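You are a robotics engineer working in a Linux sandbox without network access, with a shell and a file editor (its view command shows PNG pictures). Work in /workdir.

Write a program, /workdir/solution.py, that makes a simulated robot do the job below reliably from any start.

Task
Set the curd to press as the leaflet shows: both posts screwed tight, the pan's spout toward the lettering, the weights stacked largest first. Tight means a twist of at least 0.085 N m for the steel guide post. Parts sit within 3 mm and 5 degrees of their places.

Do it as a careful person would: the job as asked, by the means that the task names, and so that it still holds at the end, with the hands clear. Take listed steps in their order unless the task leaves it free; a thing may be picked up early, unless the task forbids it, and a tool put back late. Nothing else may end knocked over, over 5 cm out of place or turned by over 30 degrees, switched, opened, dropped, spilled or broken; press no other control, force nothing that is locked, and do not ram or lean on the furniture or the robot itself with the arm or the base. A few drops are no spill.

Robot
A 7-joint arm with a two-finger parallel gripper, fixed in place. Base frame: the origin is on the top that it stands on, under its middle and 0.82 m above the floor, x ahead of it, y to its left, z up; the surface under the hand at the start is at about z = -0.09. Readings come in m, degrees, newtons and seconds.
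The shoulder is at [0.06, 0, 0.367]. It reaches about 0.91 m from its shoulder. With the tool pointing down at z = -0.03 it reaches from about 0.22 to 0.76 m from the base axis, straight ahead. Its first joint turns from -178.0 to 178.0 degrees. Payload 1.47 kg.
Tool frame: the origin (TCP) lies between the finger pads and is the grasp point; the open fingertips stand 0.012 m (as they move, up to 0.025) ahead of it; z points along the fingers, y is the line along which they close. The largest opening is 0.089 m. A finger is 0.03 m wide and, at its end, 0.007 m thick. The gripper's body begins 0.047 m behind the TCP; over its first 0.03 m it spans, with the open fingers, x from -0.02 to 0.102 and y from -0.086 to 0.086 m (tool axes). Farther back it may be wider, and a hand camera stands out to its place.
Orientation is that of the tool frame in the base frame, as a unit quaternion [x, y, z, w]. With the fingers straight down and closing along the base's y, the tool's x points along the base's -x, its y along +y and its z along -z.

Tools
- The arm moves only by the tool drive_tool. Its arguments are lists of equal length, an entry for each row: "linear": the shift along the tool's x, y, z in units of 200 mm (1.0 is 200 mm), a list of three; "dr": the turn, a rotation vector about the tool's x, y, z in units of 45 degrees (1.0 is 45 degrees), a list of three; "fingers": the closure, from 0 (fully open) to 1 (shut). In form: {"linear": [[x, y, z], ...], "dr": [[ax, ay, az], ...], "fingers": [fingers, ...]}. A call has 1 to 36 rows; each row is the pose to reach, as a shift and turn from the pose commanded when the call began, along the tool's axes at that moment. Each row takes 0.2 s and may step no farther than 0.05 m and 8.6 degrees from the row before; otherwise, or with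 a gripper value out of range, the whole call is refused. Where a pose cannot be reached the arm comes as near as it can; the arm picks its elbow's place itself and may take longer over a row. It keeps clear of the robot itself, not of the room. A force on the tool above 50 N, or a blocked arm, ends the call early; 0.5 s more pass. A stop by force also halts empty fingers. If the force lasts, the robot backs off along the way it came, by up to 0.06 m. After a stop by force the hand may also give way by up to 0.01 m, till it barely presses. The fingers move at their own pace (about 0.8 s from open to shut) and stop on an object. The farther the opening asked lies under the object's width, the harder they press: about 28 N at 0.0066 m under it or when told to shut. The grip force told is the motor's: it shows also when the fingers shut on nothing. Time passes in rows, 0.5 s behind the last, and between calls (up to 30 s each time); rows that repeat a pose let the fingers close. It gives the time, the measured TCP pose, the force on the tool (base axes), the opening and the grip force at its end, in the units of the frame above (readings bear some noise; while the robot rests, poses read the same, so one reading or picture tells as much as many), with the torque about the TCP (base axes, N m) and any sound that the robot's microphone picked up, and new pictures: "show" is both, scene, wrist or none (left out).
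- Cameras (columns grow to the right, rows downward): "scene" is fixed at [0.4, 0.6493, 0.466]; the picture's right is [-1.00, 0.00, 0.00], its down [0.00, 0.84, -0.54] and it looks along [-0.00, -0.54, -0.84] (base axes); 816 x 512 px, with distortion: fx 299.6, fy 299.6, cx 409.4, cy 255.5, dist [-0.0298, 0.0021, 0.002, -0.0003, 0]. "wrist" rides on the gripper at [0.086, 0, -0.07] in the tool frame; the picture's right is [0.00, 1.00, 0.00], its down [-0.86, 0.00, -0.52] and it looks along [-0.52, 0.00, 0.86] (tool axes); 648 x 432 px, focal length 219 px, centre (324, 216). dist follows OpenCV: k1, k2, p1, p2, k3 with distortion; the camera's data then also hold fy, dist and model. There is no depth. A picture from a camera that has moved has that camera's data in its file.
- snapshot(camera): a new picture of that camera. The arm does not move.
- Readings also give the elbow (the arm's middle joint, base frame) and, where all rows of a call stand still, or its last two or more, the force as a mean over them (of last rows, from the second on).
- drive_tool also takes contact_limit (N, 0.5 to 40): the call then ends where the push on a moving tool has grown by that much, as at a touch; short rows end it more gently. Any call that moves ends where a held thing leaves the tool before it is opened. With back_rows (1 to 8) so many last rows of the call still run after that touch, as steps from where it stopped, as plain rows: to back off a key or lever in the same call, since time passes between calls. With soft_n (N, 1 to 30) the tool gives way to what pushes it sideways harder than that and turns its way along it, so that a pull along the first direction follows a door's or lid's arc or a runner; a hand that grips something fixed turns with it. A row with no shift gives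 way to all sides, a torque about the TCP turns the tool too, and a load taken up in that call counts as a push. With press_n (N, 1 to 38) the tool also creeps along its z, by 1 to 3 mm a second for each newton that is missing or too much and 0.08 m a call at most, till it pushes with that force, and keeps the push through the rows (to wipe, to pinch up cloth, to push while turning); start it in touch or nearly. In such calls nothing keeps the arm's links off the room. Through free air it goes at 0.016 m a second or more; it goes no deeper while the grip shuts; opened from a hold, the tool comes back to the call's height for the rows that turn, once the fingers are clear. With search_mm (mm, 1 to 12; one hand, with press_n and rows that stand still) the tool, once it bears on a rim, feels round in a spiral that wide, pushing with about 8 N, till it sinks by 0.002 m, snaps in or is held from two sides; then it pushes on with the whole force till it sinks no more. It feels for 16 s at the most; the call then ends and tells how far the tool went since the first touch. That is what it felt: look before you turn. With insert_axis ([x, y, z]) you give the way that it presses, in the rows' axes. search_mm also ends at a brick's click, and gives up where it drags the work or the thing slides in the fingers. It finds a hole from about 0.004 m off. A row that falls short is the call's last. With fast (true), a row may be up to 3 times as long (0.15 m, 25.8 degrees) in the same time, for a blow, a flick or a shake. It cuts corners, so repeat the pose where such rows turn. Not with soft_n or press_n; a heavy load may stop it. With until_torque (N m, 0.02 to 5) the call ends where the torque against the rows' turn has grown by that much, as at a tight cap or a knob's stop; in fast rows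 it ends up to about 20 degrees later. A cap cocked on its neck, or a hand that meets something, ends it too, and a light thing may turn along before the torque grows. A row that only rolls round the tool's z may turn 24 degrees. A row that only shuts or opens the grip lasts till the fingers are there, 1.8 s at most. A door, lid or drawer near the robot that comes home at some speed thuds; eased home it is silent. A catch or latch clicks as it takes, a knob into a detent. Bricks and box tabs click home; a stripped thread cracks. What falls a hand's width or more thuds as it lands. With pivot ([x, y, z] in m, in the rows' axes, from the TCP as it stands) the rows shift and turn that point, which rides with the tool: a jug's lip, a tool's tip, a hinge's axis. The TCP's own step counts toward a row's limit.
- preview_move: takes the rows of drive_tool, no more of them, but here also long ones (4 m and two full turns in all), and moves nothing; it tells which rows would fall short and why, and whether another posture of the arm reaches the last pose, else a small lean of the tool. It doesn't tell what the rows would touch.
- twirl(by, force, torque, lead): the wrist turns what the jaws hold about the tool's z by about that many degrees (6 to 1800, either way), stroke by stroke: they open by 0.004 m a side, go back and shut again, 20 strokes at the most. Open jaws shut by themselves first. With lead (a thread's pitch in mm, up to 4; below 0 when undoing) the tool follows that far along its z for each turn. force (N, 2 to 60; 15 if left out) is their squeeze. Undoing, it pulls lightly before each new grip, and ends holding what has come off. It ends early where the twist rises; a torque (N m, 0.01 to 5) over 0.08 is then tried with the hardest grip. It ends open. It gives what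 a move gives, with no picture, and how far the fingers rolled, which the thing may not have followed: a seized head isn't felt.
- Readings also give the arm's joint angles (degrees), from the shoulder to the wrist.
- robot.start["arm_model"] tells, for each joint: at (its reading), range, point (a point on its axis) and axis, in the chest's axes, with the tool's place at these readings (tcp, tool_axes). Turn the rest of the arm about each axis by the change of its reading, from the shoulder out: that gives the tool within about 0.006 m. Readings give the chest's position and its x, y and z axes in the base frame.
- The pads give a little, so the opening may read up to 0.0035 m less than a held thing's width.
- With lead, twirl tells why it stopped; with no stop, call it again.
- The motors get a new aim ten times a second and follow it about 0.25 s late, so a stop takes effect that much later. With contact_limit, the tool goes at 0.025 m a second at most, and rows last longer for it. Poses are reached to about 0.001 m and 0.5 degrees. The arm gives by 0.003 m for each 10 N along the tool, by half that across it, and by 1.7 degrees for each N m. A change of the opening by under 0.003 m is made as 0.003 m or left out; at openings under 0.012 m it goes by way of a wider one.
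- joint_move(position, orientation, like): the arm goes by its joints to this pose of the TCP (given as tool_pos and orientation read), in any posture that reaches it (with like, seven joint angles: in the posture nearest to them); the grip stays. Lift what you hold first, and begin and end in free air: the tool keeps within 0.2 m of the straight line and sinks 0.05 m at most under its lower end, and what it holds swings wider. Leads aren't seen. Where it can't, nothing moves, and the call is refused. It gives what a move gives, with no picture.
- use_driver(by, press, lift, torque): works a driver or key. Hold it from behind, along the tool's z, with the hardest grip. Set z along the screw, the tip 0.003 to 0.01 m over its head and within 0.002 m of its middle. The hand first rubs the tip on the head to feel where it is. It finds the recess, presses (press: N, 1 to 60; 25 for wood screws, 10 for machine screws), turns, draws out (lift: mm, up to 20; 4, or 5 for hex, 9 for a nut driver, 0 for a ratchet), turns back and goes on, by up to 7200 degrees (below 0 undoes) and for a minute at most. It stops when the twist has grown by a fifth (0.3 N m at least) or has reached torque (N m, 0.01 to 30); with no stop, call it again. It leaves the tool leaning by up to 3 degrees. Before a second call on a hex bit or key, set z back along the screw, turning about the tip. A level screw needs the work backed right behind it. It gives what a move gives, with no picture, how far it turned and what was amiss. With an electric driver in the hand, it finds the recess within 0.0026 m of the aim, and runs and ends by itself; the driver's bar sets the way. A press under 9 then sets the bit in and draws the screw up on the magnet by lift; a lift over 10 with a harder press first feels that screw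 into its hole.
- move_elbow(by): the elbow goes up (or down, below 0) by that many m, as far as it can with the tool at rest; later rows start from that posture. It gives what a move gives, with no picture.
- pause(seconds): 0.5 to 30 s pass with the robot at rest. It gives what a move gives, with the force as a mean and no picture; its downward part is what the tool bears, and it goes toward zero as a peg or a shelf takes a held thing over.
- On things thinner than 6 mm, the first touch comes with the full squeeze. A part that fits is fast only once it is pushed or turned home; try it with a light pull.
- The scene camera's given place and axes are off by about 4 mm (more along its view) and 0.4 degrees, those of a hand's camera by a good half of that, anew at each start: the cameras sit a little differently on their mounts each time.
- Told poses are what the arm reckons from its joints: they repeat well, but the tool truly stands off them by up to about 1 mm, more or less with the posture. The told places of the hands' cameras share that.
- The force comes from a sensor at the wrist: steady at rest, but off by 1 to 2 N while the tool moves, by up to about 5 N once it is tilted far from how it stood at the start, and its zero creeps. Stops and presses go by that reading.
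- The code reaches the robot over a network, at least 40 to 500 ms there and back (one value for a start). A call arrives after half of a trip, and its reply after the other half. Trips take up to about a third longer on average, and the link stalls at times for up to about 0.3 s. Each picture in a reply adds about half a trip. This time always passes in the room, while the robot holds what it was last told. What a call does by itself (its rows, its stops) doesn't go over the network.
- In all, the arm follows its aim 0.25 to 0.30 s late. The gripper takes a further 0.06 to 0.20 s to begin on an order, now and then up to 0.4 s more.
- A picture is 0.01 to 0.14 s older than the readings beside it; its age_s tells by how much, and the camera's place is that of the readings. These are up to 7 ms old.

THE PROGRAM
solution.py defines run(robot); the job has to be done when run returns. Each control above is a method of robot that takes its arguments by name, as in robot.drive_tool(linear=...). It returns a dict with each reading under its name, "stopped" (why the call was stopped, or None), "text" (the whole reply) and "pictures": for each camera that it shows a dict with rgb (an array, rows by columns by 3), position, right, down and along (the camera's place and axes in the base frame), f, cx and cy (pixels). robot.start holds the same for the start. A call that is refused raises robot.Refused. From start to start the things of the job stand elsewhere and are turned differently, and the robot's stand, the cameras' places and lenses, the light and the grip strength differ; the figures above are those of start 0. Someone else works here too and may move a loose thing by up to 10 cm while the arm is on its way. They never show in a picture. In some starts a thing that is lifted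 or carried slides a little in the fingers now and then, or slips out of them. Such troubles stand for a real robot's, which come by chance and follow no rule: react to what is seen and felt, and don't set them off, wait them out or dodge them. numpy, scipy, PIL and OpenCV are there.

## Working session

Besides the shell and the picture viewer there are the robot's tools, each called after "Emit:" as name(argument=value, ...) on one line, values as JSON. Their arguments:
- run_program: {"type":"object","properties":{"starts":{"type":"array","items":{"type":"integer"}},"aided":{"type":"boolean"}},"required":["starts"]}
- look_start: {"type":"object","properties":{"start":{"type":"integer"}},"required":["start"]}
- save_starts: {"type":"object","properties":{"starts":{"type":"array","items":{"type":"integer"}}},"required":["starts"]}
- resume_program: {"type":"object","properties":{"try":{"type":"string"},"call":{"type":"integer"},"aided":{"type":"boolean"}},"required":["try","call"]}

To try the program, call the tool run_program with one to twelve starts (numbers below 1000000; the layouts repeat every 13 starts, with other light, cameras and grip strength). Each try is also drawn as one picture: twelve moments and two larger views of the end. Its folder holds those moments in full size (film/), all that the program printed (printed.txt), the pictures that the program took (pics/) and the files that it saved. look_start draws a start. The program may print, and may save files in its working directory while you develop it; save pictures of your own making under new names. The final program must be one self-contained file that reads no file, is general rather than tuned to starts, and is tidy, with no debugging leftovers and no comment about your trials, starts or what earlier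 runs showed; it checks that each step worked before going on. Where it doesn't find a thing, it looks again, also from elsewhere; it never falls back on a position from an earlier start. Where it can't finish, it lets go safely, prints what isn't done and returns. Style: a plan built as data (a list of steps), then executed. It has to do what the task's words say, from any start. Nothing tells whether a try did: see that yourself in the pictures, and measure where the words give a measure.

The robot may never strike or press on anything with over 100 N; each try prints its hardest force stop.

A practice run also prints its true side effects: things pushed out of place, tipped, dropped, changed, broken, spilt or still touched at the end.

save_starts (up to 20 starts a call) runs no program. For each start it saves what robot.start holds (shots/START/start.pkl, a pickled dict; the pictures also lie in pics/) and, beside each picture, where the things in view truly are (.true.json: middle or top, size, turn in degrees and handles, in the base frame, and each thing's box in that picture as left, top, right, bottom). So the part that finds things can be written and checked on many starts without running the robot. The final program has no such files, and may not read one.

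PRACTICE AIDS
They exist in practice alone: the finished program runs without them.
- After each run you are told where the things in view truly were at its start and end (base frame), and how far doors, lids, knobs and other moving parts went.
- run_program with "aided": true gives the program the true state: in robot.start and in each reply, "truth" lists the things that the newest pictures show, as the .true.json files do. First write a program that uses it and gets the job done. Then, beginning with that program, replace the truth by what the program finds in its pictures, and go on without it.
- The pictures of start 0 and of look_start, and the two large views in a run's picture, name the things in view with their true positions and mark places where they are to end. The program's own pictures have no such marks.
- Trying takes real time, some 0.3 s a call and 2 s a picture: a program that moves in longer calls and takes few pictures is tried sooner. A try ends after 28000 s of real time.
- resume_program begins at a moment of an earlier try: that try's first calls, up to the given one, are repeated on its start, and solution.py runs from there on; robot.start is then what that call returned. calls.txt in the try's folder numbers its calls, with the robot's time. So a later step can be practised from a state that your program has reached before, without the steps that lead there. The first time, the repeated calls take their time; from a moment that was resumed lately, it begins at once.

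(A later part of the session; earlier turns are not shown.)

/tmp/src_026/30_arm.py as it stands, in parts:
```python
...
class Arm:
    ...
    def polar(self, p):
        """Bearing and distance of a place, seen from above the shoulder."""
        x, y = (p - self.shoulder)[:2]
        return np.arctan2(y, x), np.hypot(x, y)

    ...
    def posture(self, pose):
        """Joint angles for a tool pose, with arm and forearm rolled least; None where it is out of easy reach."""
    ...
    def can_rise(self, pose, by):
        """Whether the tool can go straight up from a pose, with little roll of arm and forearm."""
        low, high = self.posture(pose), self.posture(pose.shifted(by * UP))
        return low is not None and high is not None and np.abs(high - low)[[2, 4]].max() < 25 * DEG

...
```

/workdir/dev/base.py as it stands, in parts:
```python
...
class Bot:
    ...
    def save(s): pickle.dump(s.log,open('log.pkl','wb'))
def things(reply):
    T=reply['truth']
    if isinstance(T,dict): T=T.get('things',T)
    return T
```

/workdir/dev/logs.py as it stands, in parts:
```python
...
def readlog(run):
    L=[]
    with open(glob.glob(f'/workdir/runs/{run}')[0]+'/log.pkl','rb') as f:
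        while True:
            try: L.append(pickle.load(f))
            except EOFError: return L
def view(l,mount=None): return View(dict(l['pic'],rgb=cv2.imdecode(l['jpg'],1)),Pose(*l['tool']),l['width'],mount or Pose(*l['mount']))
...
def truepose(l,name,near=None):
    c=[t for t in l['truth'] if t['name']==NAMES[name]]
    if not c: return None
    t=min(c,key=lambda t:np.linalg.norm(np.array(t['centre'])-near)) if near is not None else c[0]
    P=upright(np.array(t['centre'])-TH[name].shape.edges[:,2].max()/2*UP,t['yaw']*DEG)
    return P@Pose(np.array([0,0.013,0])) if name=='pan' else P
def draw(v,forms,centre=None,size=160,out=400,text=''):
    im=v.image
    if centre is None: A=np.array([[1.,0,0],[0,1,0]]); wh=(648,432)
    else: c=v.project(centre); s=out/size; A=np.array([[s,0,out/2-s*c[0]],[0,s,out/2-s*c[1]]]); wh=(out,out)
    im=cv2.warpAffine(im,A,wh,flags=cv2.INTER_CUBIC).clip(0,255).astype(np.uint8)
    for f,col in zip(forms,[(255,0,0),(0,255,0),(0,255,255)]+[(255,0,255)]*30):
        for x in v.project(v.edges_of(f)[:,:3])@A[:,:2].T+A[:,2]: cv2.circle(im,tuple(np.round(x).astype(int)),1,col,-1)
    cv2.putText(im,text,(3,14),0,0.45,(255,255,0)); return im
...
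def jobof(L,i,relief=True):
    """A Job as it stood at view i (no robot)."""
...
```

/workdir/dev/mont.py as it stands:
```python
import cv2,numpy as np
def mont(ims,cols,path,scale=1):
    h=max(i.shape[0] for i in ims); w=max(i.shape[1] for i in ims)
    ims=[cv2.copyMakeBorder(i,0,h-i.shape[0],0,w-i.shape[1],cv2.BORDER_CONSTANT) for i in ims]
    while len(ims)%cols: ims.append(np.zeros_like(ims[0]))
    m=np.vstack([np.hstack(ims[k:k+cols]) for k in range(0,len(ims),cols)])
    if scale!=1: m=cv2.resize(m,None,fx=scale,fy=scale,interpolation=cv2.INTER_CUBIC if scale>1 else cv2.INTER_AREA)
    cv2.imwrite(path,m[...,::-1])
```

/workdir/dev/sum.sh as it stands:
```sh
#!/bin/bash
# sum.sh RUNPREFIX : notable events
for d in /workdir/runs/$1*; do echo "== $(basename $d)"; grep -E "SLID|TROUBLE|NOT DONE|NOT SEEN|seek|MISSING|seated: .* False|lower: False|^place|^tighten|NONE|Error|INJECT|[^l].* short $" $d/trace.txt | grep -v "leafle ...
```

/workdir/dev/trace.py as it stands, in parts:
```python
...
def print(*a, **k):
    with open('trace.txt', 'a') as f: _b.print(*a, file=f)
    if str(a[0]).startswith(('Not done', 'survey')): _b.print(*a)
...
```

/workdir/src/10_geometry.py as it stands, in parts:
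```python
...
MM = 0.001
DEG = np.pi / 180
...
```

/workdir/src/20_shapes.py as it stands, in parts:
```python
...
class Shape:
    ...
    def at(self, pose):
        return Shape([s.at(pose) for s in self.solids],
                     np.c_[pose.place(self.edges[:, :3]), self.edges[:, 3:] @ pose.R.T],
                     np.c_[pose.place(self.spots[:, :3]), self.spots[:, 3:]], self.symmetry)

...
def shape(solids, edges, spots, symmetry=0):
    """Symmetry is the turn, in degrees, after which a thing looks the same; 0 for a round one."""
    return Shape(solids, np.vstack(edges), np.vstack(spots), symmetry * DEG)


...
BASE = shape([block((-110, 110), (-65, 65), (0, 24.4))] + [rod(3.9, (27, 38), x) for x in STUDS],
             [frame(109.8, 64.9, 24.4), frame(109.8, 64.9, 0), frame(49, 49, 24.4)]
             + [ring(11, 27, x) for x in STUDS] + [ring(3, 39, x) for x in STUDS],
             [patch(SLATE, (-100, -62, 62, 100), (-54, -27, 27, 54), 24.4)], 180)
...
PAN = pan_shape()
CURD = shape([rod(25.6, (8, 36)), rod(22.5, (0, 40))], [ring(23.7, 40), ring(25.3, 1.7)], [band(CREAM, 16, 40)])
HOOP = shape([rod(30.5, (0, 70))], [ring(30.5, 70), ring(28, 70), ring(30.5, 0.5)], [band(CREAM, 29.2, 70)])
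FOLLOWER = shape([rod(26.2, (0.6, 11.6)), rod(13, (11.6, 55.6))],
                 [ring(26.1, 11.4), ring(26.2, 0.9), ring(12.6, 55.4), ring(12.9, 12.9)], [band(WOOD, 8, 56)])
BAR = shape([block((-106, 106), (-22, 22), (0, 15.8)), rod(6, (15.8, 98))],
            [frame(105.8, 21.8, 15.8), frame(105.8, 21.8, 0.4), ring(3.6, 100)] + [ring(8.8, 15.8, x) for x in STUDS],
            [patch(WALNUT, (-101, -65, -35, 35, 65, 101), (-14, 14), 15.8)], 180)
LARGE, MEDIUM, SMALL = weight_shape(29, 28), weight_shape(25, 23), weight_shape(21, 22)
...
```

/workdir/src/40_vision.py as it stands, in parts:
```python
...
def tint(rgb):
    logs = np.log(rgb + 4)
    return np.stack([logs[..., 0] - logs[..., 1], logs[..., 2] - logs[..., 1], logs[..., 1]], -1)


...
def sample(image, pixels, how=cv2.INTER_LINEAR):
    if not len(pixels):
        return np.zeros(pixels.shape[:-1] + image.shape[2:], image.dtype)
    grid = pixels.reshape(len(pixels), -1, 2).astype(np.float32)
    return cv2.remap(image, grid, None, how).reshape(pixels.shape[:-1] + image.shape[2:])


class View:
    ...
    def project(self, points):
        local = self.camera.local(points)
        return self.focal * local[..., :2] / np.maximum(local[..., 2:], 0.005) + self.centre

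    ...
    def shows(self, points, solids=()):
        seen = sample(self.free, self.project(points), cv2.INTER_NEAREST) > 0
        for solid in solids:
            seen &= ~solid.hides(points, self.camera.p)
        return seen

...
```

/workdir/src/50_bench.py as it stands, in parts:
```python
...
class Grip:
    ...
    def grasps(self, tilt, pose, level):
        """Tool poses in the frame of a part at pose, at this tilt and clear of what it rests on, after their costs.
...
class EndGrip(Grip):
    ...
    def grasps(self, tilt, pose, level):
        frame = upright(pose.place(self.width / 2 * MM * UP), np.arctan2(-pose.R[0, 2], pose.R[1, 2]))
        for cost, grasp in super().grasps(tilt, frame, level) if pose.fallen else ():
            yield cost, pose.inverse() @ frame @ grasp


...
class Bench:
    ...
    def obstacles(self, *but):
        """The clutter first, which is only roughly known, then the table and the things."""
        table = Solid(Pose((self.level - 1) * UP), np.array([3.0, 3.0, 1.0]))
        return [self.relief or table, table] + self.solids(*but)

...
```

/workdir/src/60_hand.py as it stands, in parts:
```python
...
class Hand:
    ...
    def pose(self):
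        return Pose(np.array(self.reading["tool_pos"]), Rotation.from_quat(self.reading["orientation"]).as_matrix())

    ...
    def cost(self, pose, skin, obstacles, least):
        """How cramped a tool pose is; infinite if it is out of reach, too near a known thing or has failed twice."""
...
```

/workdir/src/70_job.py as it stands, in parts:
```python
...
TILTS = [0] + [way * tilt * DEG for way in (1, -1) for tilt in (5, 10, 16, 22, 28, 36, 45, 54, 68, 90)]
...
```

```bash
cd /workdir && cat dev/logs.py && cat dev/trace.py && cat py.sh && ls runs/043_start169 && dev/sum.sh 043_start169 200 40
```

```text
import pickle,sys,glob,time
sys.path.insert(0,'/workdir/dev')
from mont import mont
np.set_printoptions(precision=2,suppress=True,linewidth=190)
def readlog(run):
    L=[]
    with open(glob.glob(f'/workdir/runs/{run}')[0]+'/log.pkl','rb') as f:
        while True:
            try: L.append(pickle.load(f))
            except EOFError: return L
def view(l,mount=None): return View(dict(l['pic'],rgb=cv2.imdecode(l['jpg'],1)),Pose(*l['tool']),l['width'],mount or Pose(*l['mount']))
TH=make_things()
NAMES={'base':'cheese press base','pan':'blue whey pan','curd':'wrapped curd','hoop':'perforated cheese hoop','follower':'wooden follower','bar':'pressing bar','large weight':'large iron weight','medium weight':'medium iron weight','small weight':'small iron weight','first post':'steel guide post','second post':'steel guide post'}
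def truepose(l,name,near=None):
    c=[t for t in l['truth'] if t['name']==NAMES[name]]
    if not c: return None
    t=min(c,key=lambda t:np.linalg.norm(np.array(t['centre'])-near)) if near is not None else c[0]
    P=upright(np.array(t['centre'])-TH[name].shape.edges[:,2].max()/2*UP,t['yaw']*DEG)
    return P@Pose(np.array([0,0.013,0])) if name=='pan' else P
def draw(v,forms,centre=None,size=160,out=400,text=''):
    im=v.image
    if centre is None: A=np.array([[1.,0,0],[0,1,0]]); wh=(648,432)
    else: c=v.project(centre); s=out/size; A=np.array([[s,0,out/2-s*c[0]],[0,s,out/2-s*c[1]]]); wh=(out,out)
    im=cv2.warpAffine(im,A,wh,flags=cv2.INTER_CUBIC).clip(0,255).astype(np.uint8)
    for f,col in zip(forms,[(255,0,0),(0,255,0),(0,255,255)]+[(255,0,255)]*30):
        for x in v.project(v.edges_of(f)[:,:3])@A[:,:2].T+A[:,2]: cv2.circle(im,tuple(np.round(x).astype(int)),1,col,-1)
    cv2.putText(im,text,(3,14),0,0.45,(255,255,0)); return im
def benchof(l):
    B=Bench.__new__(Bench); B.mount=Pose(*l['mount']); B.level=l['level']; B.table=l['table']; B.relief=None; B.things=make_things(); B.base=B.things['base']; B.rack=B.things['rack']
    for n,(p,R,s) in l['things'].items(): B.things[n].pose=Pose(p,R); B.things[n].seat=s and Pose(*s)
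    return B
class _Robot:
    start=pickle.load(open('/workdir/shots/0/start.pkl','rb'))
def jobof(L,i,relief=True):
    """A Job as it stood at view i (no robot)."""
    l=L[i]; J=Job(_Robot); B=benchof(l); J.bench=J.hand.bench=B; J.things=B.things; J.base=B.base; H=J.hand
    P=Pose(*l['tool']); q=J.arm.posture(P)
    H.reading=dict(tool_pos=P.p,orientation=Rotation.from_matrix(P.R).as_quat(),width=l['width'],stopped=None,grasp_force=20,**{'joint angles':np.degrees(q) if q is not None else None}); H.aim=P
    if l['held']: H.held=B.things[l['held']]; H.hold=Pose(*l['hold'])
    for n,p in l.get('lost',{}).items(): B.things[n].lost=p
    if relief:
        k=[j for j,m in enumerate(L) if 'reach_for' in m['where']][0]; B0=benchof(L[k])
        V=[view(m,B.mount) for m in L[:k] if 'study' not in m['where'] and 'close' not in m['where'] and 'find_base' not in m['where']]
        B.relief=Relief(V,Grid(B0.base.pose.p,0.7,6*MM),B.level,B.table,B0.solids(*B0.all_of(LEAFLET)))
        B.first_views=[v.without(s for t in B0.things.values() if t.grip for s in t.form.solids) for v in V]
    return J


# ---- dev tracing
import pickle, time as _time, sys as _sys
np.set_printoptions(precision=1, suppress=True, linewidth=200)
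_LOG = []
_NAMES = {'base': 'cheese press base', 'pan': 'blue whey pan', 'curd': 'wrapped curd', 'hoop': 'perforated cheese hoop', 'follower': 'wooden follower', 'bar': 'pressing bar',
          'large weight': 'large iron weight', 'medium weight': 'medium iron weight', 'small weight': 'small iron weight', 'first post': 'steel guide post', 'second post': 'steel guide post'}
_TRUTH = [[]]
def _err(thing, pose):
    c = [t for t in _TRUTH[0] if t['name'] == _NAMES.get(thing.name)]
    if not c: return ''
    h = thing.shape.edges[:, 2].max()
    mid = pose.place([0, -0.013 if thing.name == 'pan' else 0, h / 2])
    t = min(c, key=lambda t: np.linalg.norm(mid - t['centre']))
    s = f" err {(mid - t['centre']) / MM} lean {pose.lean / DEG:.1f}/{t['tilt']}"
    return s + (f" yaw {(pose.yaw / DEG - t['yaw'] + 180) % 360 - 180:.1f}" if thing.shape.symmetry else '')
def _where():
    f, out = _sys._getframe(2), []
    while f:
        if isinstance(f.f_locals.get('self'), Job) and f.f_code.co_name[0] not in '<_': out.append(f.f_code.co_name)
        f = f.f_back
    return '/'.join(out[:2][::-1])
_call = Hand.call
def _traced_call(self, control, aim=None, **a):
    try: ok = _call(self, control, aim, **a)
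    except Trouble as e: print(f'   TROUBLE in {control} {_where()}: {e}'); raise
    r = self.reading
    miss = (self.pose.p - aim.p) / MM if aim else ''
    stop = (r['stopped'] or '')[:90]
    print(f"   {r['time']:6.1f} {control[:5]} {_where()} p {self.pose.p / MM} miss {miss} F {r['force']} w {r['width'] / MM:.1f} g {r['grasp_force']}",
          '' if ok else 'NOT OK ' + (stop.replace('the force on the tool changed by as much as was asked; the commanded pose now lies', 'FORCE')[:70] or 'short'), f"rolled {r['fingers rolled']} Tz {r['ft_torque'][2]}" if control == 'twirl' else '', r.get('sound') or '', flush=True)
    extra = [k for k in r if k not in _KNOWN and not k.startswith('stopped')]
    if extra: print('      keys', {k: r[k] for k in extra})
    return ok
_KNOWN = {'stopped', 'text', 'time', 'tool_pos', 'orientation', 'force', 'ft_torque', 'width', 'grasp_force', 'joint angles', 'elbow', "joints allow a turn about the tool's z of", 'chest position', 'chest axes', 'pictures', 'truth', 'mean force', 'fingers rolled', 'strokes'}
Hand.call = _traced_call
def _look(self):
    reply = self.robot.snapshot(camera='wrist'); picture = reply['pictures']['wrist']; _new = reply.get('truth', []); _TRUTH[0] = _new + [t for t in _TRUTH[0] if 'overview' in _where() and t['name'] not in [n['name'] for n in _new]]
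    b = self.bench
    _LOG.append(dict(where=_where(), time=self.reading['time'], jpg=cv2.imencode('.png', picture['rgb'])[1], pic={k: v for k, v in picture.items() if k != 'rgb'}, tool=(self.pose.p, self.pose.R), width=self.width,
                     mount=(b.mount.p, b.mount.R), level=b.level, table=b.table, held=self.held and self.held.name, hold=self.held and (self.hold.p.copy(), self.hold.R), truth=_TRUTH[0],
                     lost={n: t.lost for n, t in b.things.items() if t.lost is not None}, things={n: (t.pose.p, t.pose.R, t.seat and (t.seat.p, t.seat.R)) for n, t in b.things.items() if t.pose}))
    with open('log.pkl', 'ab') as f: pickle.dump(_LOG[-1], f)
    _LOG[-1] = None
    print(f'   view {len(_LOG) - 1}')
    view = View(picture, self.pose, self.width, b.mount); before = {n: t.pose for n, t in b.things.items()}
    b.follow_parts(view.without(solid.at(self.pose) for solid in self.load), self.held)
    for n, t in b.things.items():
        if t.pose is not before[n]: print(f'INJECT? followed {n} by {np.linalg.norm(t.pose.p - before[n].p) / MM:.0f} in {_where()}' + _err(t, t.pose))
    return view
Hand.look = _look
def _after(cls, name, report):
    inner = getattr(cls, name)
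    def _outer(self, *a, **k):
        t0 = _time.process_time(); out = inner(self, *a, **k)
        try: text = report(self, out, *a, **k)
        except Exception as e: text = f'report failed {e!r}'
        if text is not None: print(f'  {name}: {text} [{_time.process_time() - t0:.1f}s]', flush=True)
        return out
    setattr(cls, name, _outer)
_after(Job, 'calibrate', lambda s, o, v: f"{len(v)} views mount {s.bench.mount.p / MM} {turn_of(s.bench.mount.R) / DEG * 10} level {s.bench.level / MM:.1f}" + _err(s.base, s.base.pose))
_after(Bench, 'search', lambda s, o, things, views, *a: '; '.join(f"{t.name} " + ('MISSING' if t in o else f"{s.merit(t, t.pose, views):.2f}" + (_err(t, t.pose) if len(things) == 1 else '')) for t in things))
_after(Bench, 'seek', lambda s, o, t, v, *a: f"{t.name} {len(v)} views {o[0]:.2f} at {o[1].p / MM} leeway {o[2][4] / DEG:.0f}" + _err(t, o[1]))
_after(Job, 'inspect', lambda s, o, t, v: f"{t.name} {o}" + _err(t, t.pose))
_after(Bench, 'hollow', lambda s, o, v, p: f'{o:.2f} ({len(v)} views)')
_after(Job, 'sight', lambda s, o, t, v: f"{t.name} {o} {s.bench.merit(t, t.pose, v):.2f}" + _err(t, t.pose) if t.shape is POST else None)
_after(Bench, 'in_fingers', lambda s, o, t, h, v, w: f"{t.name} {o[0]:.2f} hold {o[1].p / MM} {o[1].R[:2, 2] / DEG}" + _err(t, v.tool @ o[1]) + ('' if close(o[1], h, 4, 3) else ' SLID'))
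_after(Bench, 'follow_press', lambda s, o, v, st, h=(): 'NOT SEEN' if not o else f"{agreement(v, s.press().at(o), s.table, h)[0]:.2f}" + _err(s.base, o))
_after(Job, 'choose_grasp', lambda s, o, st: (lambda t: f"{t.name} r {s.arm.polar(t.pose.p)[1]:.3f} tilt {o.lean / DEG:.0f} at {o.p / MM} yaw {wrap((t.pose @ o).yaw - s.arm.polar(t.pose.p)[0]) / DEG:.0f}")(s.things[st.part]))
_after(Job, 'lower', lambda s, o, z, *a: f"{o} above {((s.hand.pose @ s.hand.hold).p[2] - z) / MM:.1f}")
_after(Job, 'seated', lambda s, o, st, v: (lambda t: f"{t.name} {o} " + (f"seat {t.seat.p / MM - (st.x, 0, st.z)} {agreement(v, t.form, s.bench.table, s.bench.solids(t))[0]:.2f}" if o else '') + _err(t, t.pose))(s.things[st.part]))
_after(Job, 'attempt', lambda s, o, st: f"{st.action} {st.part} try {s.tries[st]} {'done' if st in s.done else 'NOT DONE'} t={s.hand.reading['time']:.0f}")
_after(Hand, 'route', lambda s, o, g, m: None if o or m > 0.01 else f'NONE margin {m}')
_lettering = lettering
def lettering(view, base, side):
    m = _lettering(view, base, side); print('  lettering', side, m and round(float(m), 3)); return m
import builtins as _b
def print(*a, **k):
    with open('trace.txt', 'a') as f: _b.print(*a, file=f)
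    if str(a[0]).startswith(('Not done', 'survey')): _b.print(*a)
_run = run
def run(robot):
    try: _run(robot)
    except Exception:
        import traceback; print(traceback.format_exc()); _b.print('CRASH', traceback.format_exc()[-300:])
#!/bin/bash
f=$1; shift; cd /workdir; cat src/[0-9][0-9]_*.py dev/logs.py $f > /tmp/t_$$.py && python3 /tmp/t_$$.py "$@"; rm /tmp/t_$$.py
calls.txt
film
film.png
log.pkl
pics
printed.txt
solution.py
trace.txt
== 043_start169
 search: curd MISSING
 TROUBLE in drive_tool insert/carry: it slipped out of the fingers
place follower: it slipped out of the fingers
 attempt: place follower try 1 NOT DONE t=523
 seek: follower 4 views 0.47 at [562. 580.9 -61.2] leeway 0 err [0.1 1. 1. ] lean 73.5/107
place follower: there is no way to grasp it
 attempt: place follower try 2 NOT DONE t=580
 seek: follower 4 views 0.47 at [562.3 581. -60.6] leeway 0 err [-1.6 1.3 1.2] lean 72.8/107
place follower: there is no way to grasp it
 attempt: place follower try 3 NOT DONE t=637
 seek: follower 4 views 0.45 at [563.5 580.3 -59.7] leeway 0 err [-0.9 0.8 2.4] lean 73.4/107
place follower: there is no way to grasp it
 attempt: place follower try 4 NOT DONE t=693
 seek: follower 4 views 0.44 at [562.3 580.9 -60.7] leeway 0 err [-1.3 1.4 1.9] lean 74.5/107
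place follower: there is no way to grasp it
 attempt: place follower try 5 NOT DONE t=748
 seek: follower 4 views 0.46 at [563.1 580.6 -59.7] leeway 0 err [-1.2 1.1 2.4] lean 73.4/107
place follower: there is no way to grasp it
 attempt: place follower try 6 NOT DONE t=802
 seek: follower 4 views 0.46 at [562.3 581.1 -61.2] leeway 0 err [-1.4 1.4 1. ] lean 73.5/107
place follower: there is no way to grasp it
 attempt: place follower try 7 NOT DONE t=860
 seek: follower 4 views 0.46 at [562.9 580.9 -61.2] leeway 0 err [-1. 1.3 0.9] lean 73.5/107
place follower: there is no way to grasp it
 attempt: place follower try 8 NOT DONE t=917
 seek: follower 4 views 0.45 at [562.6 581.4 -61.4] leeway 0 err [-1.2 1.7 0.6] lean 73.1/107
place follower: there is no way to grasp it
 attempt: place follower try 9 NOT DONE t=973
 seek: follower 4 views 0.45 at [562.5 581. -61.8] leeway 0 err [-1.1 1.5 0.6] lean 74.1/107
place follower: there is no way to grasp it
 attempt: place follower try 10 NOT DONE t=1030
 seek: follower 4 views 0.45 at [562.3 580.8 -59.9] leeway 0 err [-1.2 1.3 2.8] lean 74.7/107
place follower: there is no way to grasp it
 attempt: place follower try 11 NOT DONE t=1084
 seek: follower 4 views 0.45 at [562.2 580.7 -61. ] leeway 0 err [-1.4 1. 1.3] lean 73.8/107
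place follower: there is no way to grasp it
 attempt: place follower try 12 NOT DONE t=1134
```

```bash
cd /workdir && cat /tmp/a1004.py; cat /tmp/cast6.py; ls runs/043_start1004 runs/043_start1004/pics
```

```text
L=readlog('043_start1004'); V=[view(l) for l in L]; B=benchof(L[0]); J=Job(_Robot)
z=L[0]['tool'][0][2]; bearing=J.arm.polar(L[0]['tool'][0])[0]; centre=J.arm.at_polar(bearing,0.4,z)
T=[truepose(l,'base') for l in L]; P=next(t for t in T if t); print(P.p,len(V),[l['tool'][0].round(2) for l in L])
for n in (3,len(V)):
    views=V[:n]
    for c in table_colours(views):
        B.table=c; f=fit(views,BASE,P,spread(10,10,0.1,5),(6,4,3,2,2))
        print(n,c,round(find_level(views,c,centre,z-0.25),3),round(B.spot_base(views,c,centre)[0],2),'at truth',np.array(agreement(views,BASE.at(f),c)))
from PIL import Image
Image.fromarray(np.vstack([np.hstack([v.image for v in V[:2]]),np.hstack([v.image for v in V[2:4]])]).astype(np.uint8)).save('/tmp/a.png')
from multiprocessing import Pool
def one(d):
    with open(d,'rb') as f:
        try: Ls=[pickle.load(f) for _ in range(4)]
        except Exception: return
    if 'find_base' not in Ls[0]['where'] or Ls[3]['table'] is None: return
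    V=[view(l) for l in Ls[:3] if 'find_base' in l['where']]; J=Job(_Robot); B=benchof(Ls[0])
    z=Ls[0]['tool'][0][2]; centre=J.arm.at_polar(J.arm.polar(Ls[0]['tool'][0])[0],0.4,z)
    out=[B.spot_base(V,w,centre) for w in table_colours(V)]; m,p,w=max(out,key=mark); T=truepose(Ls[0],'base')
    wrong=max([o[0] for o in out if o[1] and np.linalg.norm(o[1].p-p.p)>0.03]+[0])
    return d.split('/')[-2],Ls[3]['table'],m,w,wrong,T and np.linalg.norm(p.p-T.p)
D={int(d.split('start')[1].split('/')[0]):d for d in sorted(glob.glob('/workdir/runs/0[1-3]*/log.pkl'))}
with Pool(2) as p: R=[r for r in p.map(one,list(D.values())) if r]
print(len(R),'merits',np.sort([r[2] for r in R])[:8],'wrong',np.sort([r[4] for r in R])[-5:],'err',np.sort([r[5] or 0 for r in R])[-5:]*1000)
for r in R:
    if np.abs((r[3]-r[1])/(0.02,0.03,0.1)).max()>1: print(r[0],r[1],r[3],r[2])
runs/043_start1004:
calls.txt
film
film.png
log.pkl
pics
printed.txt
solution.py
trace.txt

runs/043_start1004/pics:
000_scene.json
000_scene.png
000_wrist.json
000_wrist.png
004_wrist.json
004_wrist.png
006_wrist.json
006_wrist.png
008_wrist.json
008_wrist.png
011_wrist.json
011_wrist.png
018_wrist.json
018_wrist.png
020_wrist.json
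020_wrist.png
```

```bash
cd /workdir && cat > /tmp/a169.py <<'EOF'
L=readlog('043_start169')
idx=[i for i,l in enumerate(L) if 'inspect' in l['where'] or 'find_again' in l['where']]
print(len(L),[(i,L[i]['where']) for i in idx[:12]])
i=[i for i in idx if 'inspect' in L[i]['where']][0]
i2=i+2
J=jobof(L,i2); t=J.things['follower']; print(t.pose.p,t.pose.R,J.arm.polar(t.pose.p))
ims=[draw(view(L[k]),[t.form]) for k in (i-1,i)]
from PIL import Image
Image.fromarray(np.hstack(ims)).save('/tmp/a.png')
t.lost=None
grip=t.grip; pose=t.pose
skin,obst=J.hand.skin(grip.approach),J.bench.obstacles(t)+t.shape.at(pose).solids
gr=[e for tilt in TILTS for e in grip.grasps(tilt,pose,J.bench.level)]
for c,g in sorted(gr,key=mark):
    tool=pose@g; q=J.arm.posture(tool)
    print(round(c,1),'lean',round(tool.lean/DEG),'z',tool.R[:,2],'p',tool.p*1000,'q',None if q is None else np.degrees(q).round(), J.hand.cost(tool,skin,obst,MM), J.arm.can_rise(tool,0.05))
EOF
./py.sh /tmp/a169.py; grep -n "slipped" -B14 runs/043_start169/trace.txt | cut -c1-200 | head -40
```

```text
119 []
273-    497.5 drive take/reach_for p [487.6 339.  131.1] miss [ 0.3 -0.6  0. ] F [-0.1, 0.4, -0.2] w 46.5 g 0.1   
274-    499.7 joint take/reach_for p [553.1 500.1 130.8] miss [-0.7 -0.1 -0.3] F [0.1, 0.2, -0.1] w 46.5 g 0.0   
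275-    503.5 drive take/reach_for p [553.2 499.7  56.2] miss [-0.6 -0.5  0.1] F [0.1, 0.3, 0.0] w 46.5 g 0.1   
276-   view 61
277-  search: follower 0.56 err [-0.6  0.9  1. ] lean 0.0/0 [0.1s]
278-    506.9 drive take/reach_for p [553.5 499.7   5.5] miss [-0.2 -0.5 -0.6] F [0.1, 0.0, -0.2] w 46.5 g 0.0   
279-   view 62
280-  search: follower 0.43 err [-0.6  0.5 -0.2] lean 0.0/0 [0.2s]
281-    510.0 drive take/reach_for p [553.7 499.7 -35.2] miss [ 0.1 -0.1 -0.2] F [0.0, 0.2, -0.1] w 46.5 g 0.1   
282-    511.6 drive place/take p [553.6 499.7 -35.3] miss [-0.  -0.1 -0.3] F [-0.1, 0.2, -0.1] w 26.0 g 27.2   
283-    514.1 drive place/take p [553.8 500.   10.2] miss [0.2 0.2 0.2] F [0.1, 0.2, -0.4] w 26.0 g 27.1   
284-   view 63
285-  in_fingers: follower 0.67 hold [-3.8 -0.3 54.5] [4.8 0. ] err [-0.7  0.9  0.3] lean 0.4/0 [0.5s]
286-    520.9 drive insert/carry p [553.5 499.8 110. ] miss [-0.3 -0.2 -0.2] F [0.0, 0.3, -0.1] w 38.1 g 0.0   
287:   TROUBLE in drive_tool insert/carry: it slipped out of the fingers
288:place follower: it slipped out of the fingersTraceback (most recent call last):
  File "/tmp/t_15585.py", line 1930, in <module>
    i=[i for i in idx if 'inspect' in L[i]['where']][0]
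      ~~~~~~~~~~~~~~~~~~~~~~~~~~~~~~~~~~~~~~~~~~~~~~^^^
IndexError: list index out of range
```

```bash
cd /workdir && cat > /tmp/a169.py <<'EOF'
L=readlog('043_start169')
print([(i,L[i]['where']) for i in range(62,76)])
i2=len(L)-1
J=jobof(L,i2); t=J.things['follower']; print(t.pose.p,t.pose.R,J.arm.polar(t.pose.p))
ims=[draw(view(L[k]),[t.form]) for k in (i2-2,i2)]
from PIL import Image
Image.fromarray(np.hstack(ims)).save('/tmp/a.png')
t.lost=None
grip=t.grip; pose=t.pose
skin,obst=J.hand.skin(grip.approach),J.bench.obstacles(t)+t.shape.at(pose).solids
gr=[e for tilt in TILTS for e in grip.grasps(tilt,pose,J.bench.level)]
for c,g in sorted(gr,key=mark):
    tool=pose@g; q=J.arm.posture(tool)
    print(round(c,1),'lean',round(tool.lean/DEG),'z',tool.R[:,2],'p',tool.p*1000,'q',None if q is None else np.degrees(q).round(), J.hand.cost(tool,skin,obst,MM), J.arm.can_rise(tool,0.05))
EOF
./py.sh /tmp/a169.py
```

```text
[(62, 'take/reach_for'), (63, 'take/regard'), (64, 'overview/views_from'), (65, 'overview/views_from'), (66, 'overview/views_from'), (67, 'overview/views_from'), (68, 'close_view/views_from'), (69, 'overview/views_from'), (70, 'overview/views_from'), (71, 'overview/views_from'), (72, 'overview/views_from'), (73, 'close_view/views_from'), (74, 'overview/views_from'), (75, 'overview/views_from')]
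[ 0.56  0.58 -0.06] [[-0.99  0.07  0.12]
 [ 0.14  0.27  0.95]
 [ 0.03  0.96 -0.28]] (np.float64(0.8576177269825404), np.float64(0.7677804546823306))
2.3 lean 16 z [-0.07 -0.27 -0.96] p [568.8  626.5  -55.76] q None inf False
2.3 lean 16 z [-0.07 -0.27 -0.96] p [568.8  626.5  -55.76] q None inf False
5.1 lean 38 z [-0.11 -0.61 -0.78] p [570.09 635.57 -55.01] q None inf False
5.1 lean 38 z [-0.11 -0.61 -0.78] p [570.09 635.57 -55.01] q None inf False
5.5 lean 21 z [ 0.19 -0.3  -0.94] p [564.18 626.93 -56.35] q None inf False
5.5 lean 21 z [ 0.19 -0.3  -0.94] p [564.18 626.93 -56.35] q None inf False
7.1 lean 52 z [-0.13 -0.78 -0.61] p [570.98 642.34 -56.74] q None inf False
7.1 lean 52 z [-0.13 -0.78 -0.61] p [570.98 642.34 -56.74] q None inf False
8.1 lean 40 z [ 0.13 -0.63 -0.76] p [564.63 635.99 -55.7 ] q None inf False
8.1 lean 40 z [ 0.13 -0.63 -0.76] p [564.63 635.99 -55.7 ] q None inf False
10.0 lean 54 z [ 0.08 -0.8  -0.59] p [565.44 642.67 -57.43] q None inf False
10.0 lean 54 z [ 0.08 -0.8  -0.59] p [565.44 642.67 -57.43] q None inf False
17.1 lean 40 z [ 0.13 -0.63 -0.76] p [563.48 641.7  -55.7 ] q None inf False
17.1 lean 40 z [ 0.13 -0.63 -0.76] p [563.48 641.7  -55.7 ] q None inf False
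26.1 lean 40 z [ 0.13 -0.63 -0.76] p [562.33 647.4  -55.7 ] q None inf False
26.1 lean 40 z [ 0.13 -0.63 -0.76] p [562.33 647.4  -55.7 ] q None inf False
```

View /tmp/a.png

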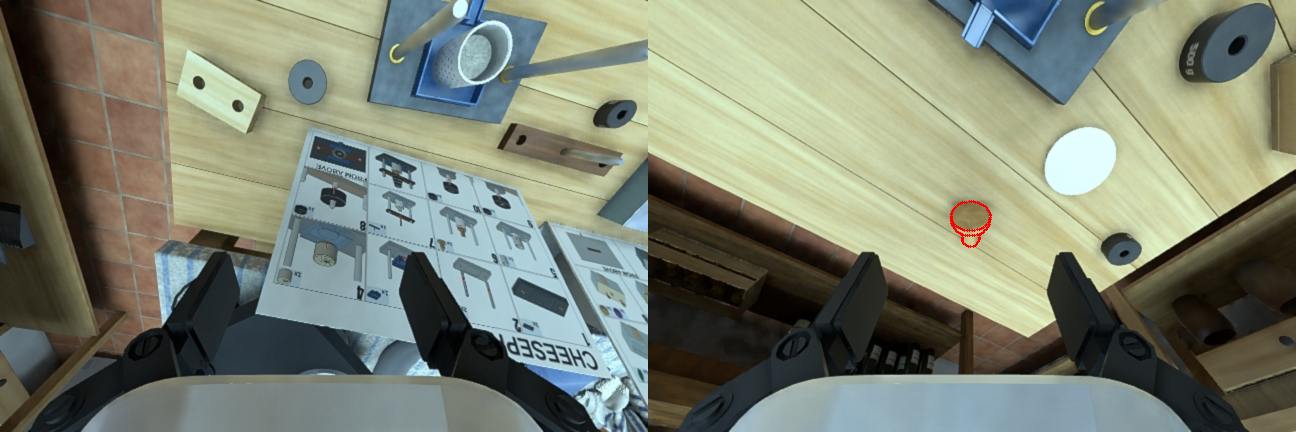

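```bash
cd /workdir && ./py.sh /tmp/a1004.py; cat runs/043_start1004/trace.txt | cut -c1-160 | head -30
```

```text
[ 0.55 -0.21 -0.09] 6 [array([0.44, 0.32, 0.35]), array([0.54, 0.13, 0.35]), array([0.27, 0.45, 0.35]), array([0.02, 0.5 , 0.35]), array([ 0.54, -0.13,  0.35]), array([ 0.41, -0.35,  0.35])]
3 [ 0.21 -0.29  5.32] -0.297 0.19 at truth [0.68 0.55]
3 [ 0.   -0.17  5.55] -0.088 0.28 at truth [0.68 0.17]
3 [ 0.23 -0.29  5.29] -0.295 0.18 at truth [0.68 0.49]
3 [ 0.36 -0.33  5.09] 0.028 0.09 at truth [0.68 0.21]
6 [ 0.21 -0.3   5.31] -0.299 0.11 at truth [0.66 0.55]
6 [ 0.   -0.09  5.55] -0.092 0.23 at truth [0.66 0.12]
6 [ 0.24 -0.3   5.26] -0.296 0.11 at truth [0.66 0.47]
6 [ 0.   -0.26  5.55] -0.089 0.31 at truth [0.66 0.22]
      2.1 drive survey/find_base p [320.8 219.  351.2] miss [-0.4  0.   0.4] F [-0.1, 0.0, -0.1] w 88.8 g 0.0   
      5.9 joint find_base/views_from p [442.9 321.6 351.1] miss [-0.1 -0.  -0.1] F [0.2, -0.5, -0.3] w 88.8 g 0.0   
   view 0
      7.7 joint find_base/views_from p [543.3 128.6 351.2] miss [ 0.3 -1.1  0. ] F [-0.1, -0.3, -0.1] w 88.8 g 0.0   
   view 1
      9.9 joint find_base/views_from p [270.3 453.9 351.2] miss [-0.9  0.6  0. ] F [-0.2, -0.1, 0.0] w 88.8 g 0.0   
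   view 2
     15.8 joint find_base/views_from p [ 18.1 498.1 351.1] miss [ 1.8  0.  -0.1] F [-0.3, 0.1, 0.0] w 88.8 g 0.2   
   view 3
  route: NONE margin 0.008 [0.0s]
     22.0 drive find_base/views_from p [ 18.5 498.2 376.5] miss [0.4 0.1 0.4] F [-0.3, -0.1, 0.1] w 88.8 g 0.1   
     24.0 joint find_base/views_from p [444.5 319.6 375.4] miss [ 1.  -1.3 -0.6] F [-0.4, -0.3, 0.2] w 88.8 g 0.1   
     26.0 joint find_base/views_from p [ 542.9 -130.   375.7] miss [-0.2 -0.9 -0.4] F [-0.4, -0.3, -0.4] w 88.8 g 0.2   
     27.8 drive find_base/views_from p [ 543.4 -129.1  351.1] miss [ 0.3  0.  -0.1] F [-0.3, -0.1, 0.3] w 88.8 g 0.1   
   view 4
     30.5 joint find_base/views_from p [ 414.3 -352.4  351. ] miss [ 0.5  1.  -0.2] F [-0.4, -0.1, -0.1] w 88.8 g 0.0   
   view 5
survey: the base was not found
     39.5 drive let_go/back_off p [ 413.9 -353.3  401. ] miss [ 0.1  0.1 -0.2] F [-0.6, 0.0, -0.3] w 88.8 g 0.0   
Not done: place first post, tighten first post, place second post, tighten second post, place pan, place curd, place hoop, place follower, place bar, place larg
```

View /tmp/a.png

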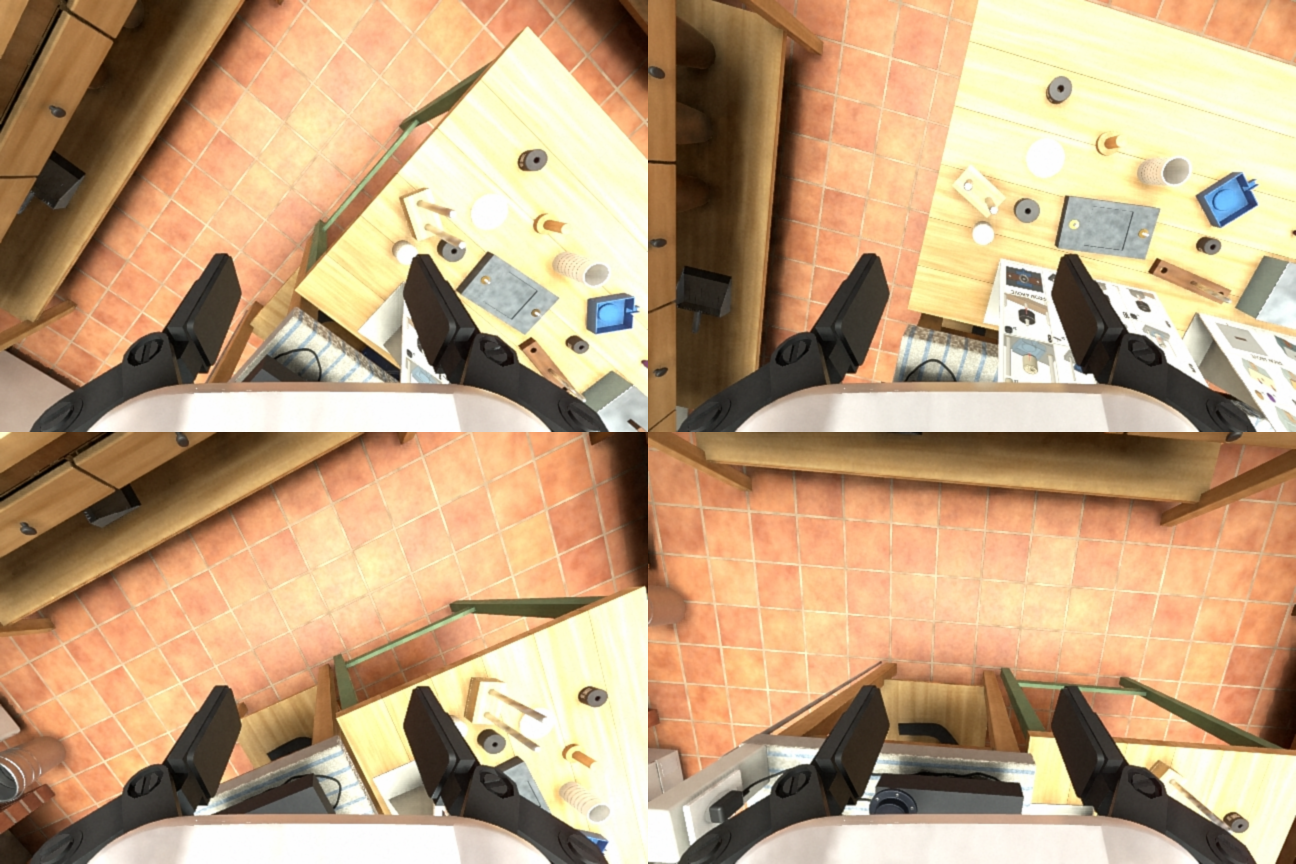

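```bash
cd /workdir && cat > /tmp/b1004.py <<'EOF'
for run in ['043_start1004','043_start912','043_start1051','032_start163','027_start140','023_start72','043_start935','043_start169']:
    try: L=readlog(run)
    except Exception as e: print(run,e); continue
    ks=[i for i,l in enumerate(L) if 'find_base' in l['where'] or 'overview' in l['where']][:9]
    print(run,'table',L[-1]['table'])
    for name,shape in (('base',BASE),('curd',CURD),('pan',PAN),('large weight',LARGE),('bar',BAR),('follower',FOLLOWER),('hoop',HOOP)):
        cs=[]
        for k in ks:
            P=truepose(L[k],name)
            if P is None: continue
            v=view(L[k]); f=shape.at(P); s=v.shows(f.spots[:,:3],f.solids)
            cs+=list(sample(v.image,v.project(f.spots[s,:3])))
        if cs: c=np.median(cs,0); print('   ',name,c.round(),tint(c),'-> table',tint(c)-shape.spots[0,3:])
    cs=[]
    for k in ks:
        P=truepose(L[k],'base')
        if P is None: continue
        v=view(L[k]); pts=P.p+np.random.default_rng(0).uniform(-.25,.25,(400,3))*(1,1,0); s=v.shows(pts)
        cs+=list(sample(v.image,v.project(pts[s])))
    cs=np.array(cs); cs=cs[cs[:,0]>np.percentile(cs[:,0],30)]
    print('    table pixels',[np.percentile(cs,q,axis=0).round() for q in (15,50,85)])
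EOF
./py.sh /tmp/b1004.py
```

```text
043_start1004 table [ 0.   -0.16  5.55]
    base [179. 186. 183.] [-0.04 -0.02  5.25] -> table [ 0.19 -0.38  5.64]
    curd [255. 255. 254.] [ 0.   -0.    5.55] -> table [ 0.15 -0.28  5.33]
    pan [126. 210. 254.] [-0.5   0.19  5.37] -> table [-0.   -0.42  5.6 ]
    large weight [164. 158. 144.] [ 0.03 -0.1   5.09] -> table [ 0.19 -0.41  5.71]
    bar [207. 156. 113.] [ 0.28 -0.31  5.07] -> table [ 0.18 -0.39  5.6 ]
    follower [255. 254. 215.] [ 0.   -0.17  5.55] -> table [ 0.   -0.17  5.55]
    hoop [252. 251. 232.] [ 0.   -0.08  5.54] -> table [ 0.15 -0.36  5.32]
    table pixels [array([252., 238., 167.], dtype=float32), array([254., 254., 201.], dtype=float32), array([255., 255., 241.], dtype=float32)]
043_start912 table [ 0.19 -0.4   5.36]
    base [142. 138. 128.] [ 0.03 -0.07  4.96] -> table [ 0.26 -0.43  5.35]
    curd [254. 247. 217.] [ 0.03 -0.13  5.53] -> table [ 0.18 -0.41  5.31]
    pan [130. 160. 196.] [-0.2   0.19  5.1 ] -> table [ 0.3  -0.42  5.33]
    large weight [126. 115.  99.] [ 0.08 -0.15  4.78] -> table [ 0.24 -0.46  5.4 ]
    bar [161. 117.  82.] [ 0.31 -0.34  4.79] -> table [ 0.21 -0.42  5.32]
    follower [252. 209. 138.] [ 0.18 -0.41  5.36] -> table [ 0.18 -0.41  5.36]
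    hoop [225. 195. 144.] [ 0.14 -0.3   5.29] -> table [ 0.29 -0.58  5.07]
    table pixels [array([222., 175., 112.], dtype=float32), array([247., 199., 133.], dtype=float32), array([255., 220., 160.], dtype=float32)]
043_start1051 table [ 0.2  -0.36  5.24]
    base [114. 118. 119.] [-0.03  0.01  4.8 ] -> table [ 0.2  -0.35  5.19]
    curd [235. 226. 203.] [ 0.04 -0.11  5.44] -> table [ 0.19 -0.39  5.22]
    pan [110. 149. 199.] [-0.3   0.28  5.03] -> table [ 0.2  -0.33  5.26]
    large weight [95. 90. 85.] [ 0.05 -0.06  4.54] -> table [ 0.21 -0.37  5.16]
    bar [140. 104.  78.] [ 0.29 -0.28  4.68] -> table [ 0.19 -0.36  5.21]
    follower [242. 193. 131.] [ 0.22 -0.38  5.29] -> table [ 0.22 -0.38  5.29]
    hoop [238. 226. 206.] [ 0.05 -0.09  5.44] -> table [ 0.2  -0.37  5.22]
    table pixels [array([202., 167., 113.], dtype=float32), array([225., 186., 127.], dtype=float32), array([244., 204., 177.], dtype=float32)]
032_start163 table [ 0.15 -0.36  5.38]
    base [141. 149. 148.] [-0.05 -0.01  5.03] -> table [ 0.18 -0.37  5.42]
    curd [255. 255. 254.] [ 0.   -0.    5.56] -> table [ 0.15 -0.28  5.34]
    pan [111. 158. 213.] [-0.34  0.29  5.09] -> table [ 0.16 -0.32  5.32]
    large weight [131. 130. 121.] [ 0.01 -0.07  4.9 ] -> table [ 0.17 -0.38  5.52]
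    bar [162. 123.  87.] [ 0.27 -0.33  4.84] -> table [ 0.17 -0.41  5.37]
    follower [255. 232. 163.] [ 0.09 -0.35  5.47] -> table [ 0.09 -0.35  5.47]
    hoop [250. 246. 221.] [ 0.02 -0.1   5.52] -> table [ 0.17 -0.38  5.3 ]
    table pixels [array([217., 190., 132.], dtype=float32), array([248., 219., 156.], dtype=float32), array([255., 239., 191.], dtype=float32)]
027_start140 table [ 0.13 -0.31  5.41]
    base [143. 151. 158.] [-0.05  0.04  5.04] -> table [ 0.18 -0.32  5.43]
    curd [255. 255. 254.] [ 0.   -0.    5.56] -> table [ 0.15 -0.28  5.34]
    pan [150. 192. 247.] [-0.24  0.24  5.28] -> table [ 0.26 -0.37  5.51]
    large weight [118. 115. 113.] [ 0.02 -0.02  4.78] -> table [ 0.18 -0.33  5.4 ]
    bar [171. 132. 104.] [ 0.26 -0.23  4.91] -> table [ 0.16 -0.31  5.44]
    follower [254. 229. 165.] [ 0.1  -0.32  5.45] -> table [ 0.1  -0.32  5.45]
    hoop [249. 245. 230.] [ 0.01 -0.06  5.52] -> table [ 0.16 -0.34  5.3 ]
    table pixels [array([233., 198., 142.], dtype=float32), array([253., 222., 164.], dtype=float32), array([255., 244., 192.], dtype=float32)]
023_start72 table [ 0.12 -0.33  5.4 ]
    base [147. 162. 167.] [-0.09  0.03  5.11] -> table [ 0.14 -0.33  5.5 ]
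    curd [254. 254. 254.] [ 0.   -0.    5.55] -> table [ 0.15 -0.28  5.33]
    pan [151. 203. 252.] [-0.29  0.21  5.33] -> table [ 0.21 -0.4   5.56]
    large weight [123. 125. 122.] [-0.02 -0.03  4.86] -> table [ 0.14 -0.34  5.48]
    bar [178. 140. 108.] [ 0.23 -0.25  4.97] -> table [ 0.13 -0.33  5.5 ]
    follower [254. 253. 182.] [ 0.01 -0.32  5.55] -> table [ 0.01 -0.32  5.55]
    hoop [251. 248. 228.] [ 0.01 -0.08  5.53] -> table [ 0.16 -0.36  5.31]
    table pixels [array([234., 209., 150.], dtype=float32), array([253., 239., 176.], dtype=float32), array([255., 254., 233.], dtype=float32)]
043_start935 table [ 0.22 -0.4   5.09]
    base [105. 108. 107.] [-0.03 -0.    4.72] -> table [ 0.2  -0.36  5.11]
    curd [223. 213. 189.] [ 0.04 -0.12  5.38] -> table [ 0.19 -0.4   5.16]
    pan [ 81. 114. 155.] [-0.33  0.3   4.77] -> table [ 0.17 -0.31  5.  ]
    large weight [86. 78. 70.] [ 0.09 -0.11  4.41] -> table [ 0.25 -0.42  5.03]
    bar [124.  89.  64.] [ 0.32 -0.32  4.53] -> table [ 0.22 -0.4   5.06]
    follower [223. 176. 117.] [ 0.24 -0.4   5.19] -> table [ 0.24 -0.4   5.19]
    hoop [207. 189. 172.] [ 0.09 -0.09  5.26] -> table [ 0.24 -0.37  5.04]
    table pixels [array([170., 142.,  93.], dtype=float32), array([193., 162., 110.], dtype=float32), array([212., 179., 157.], dtype=float32)]
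043_start169 table [-0.04 -0.22  5.33]
    base [105. 137. 155.] [-0.26  0.12  4.95] -> table [-0.03 -0.24  5.34]
    curd [218. 254. 254.] [-0.15  0.    5.55] -> table [-0.   -0.28  5.33]
    pan [ 81. 154. 226.] [-0.63  0.37  5.06] -> table [-0.13 -0.24  5.29]
    large weight [ 96. 117. 126.] [-0.2   0.07  4.8 ] -> table [-0.04 -0.24  5.42]
    bar [124. 117. 101.] [ 0.06 -0.14  4.8 ] -> table [-0.04 -0.22  5.33]
    follower [213. 218. 169.] [-0.02 -0.24  5.4 ] -> table [-0.02 -0.24  5.4 ]
    hoop [183. 207. 186.] [-0.12 -0.1   5.35] -> table [ 0.03 -0.38  5.13]
    table pixels [array([161., 171., 137.], dtype=float32), array([188., 197., 161.], dtype=float32), array([214., 225., 199.], dtype=float32)]
```

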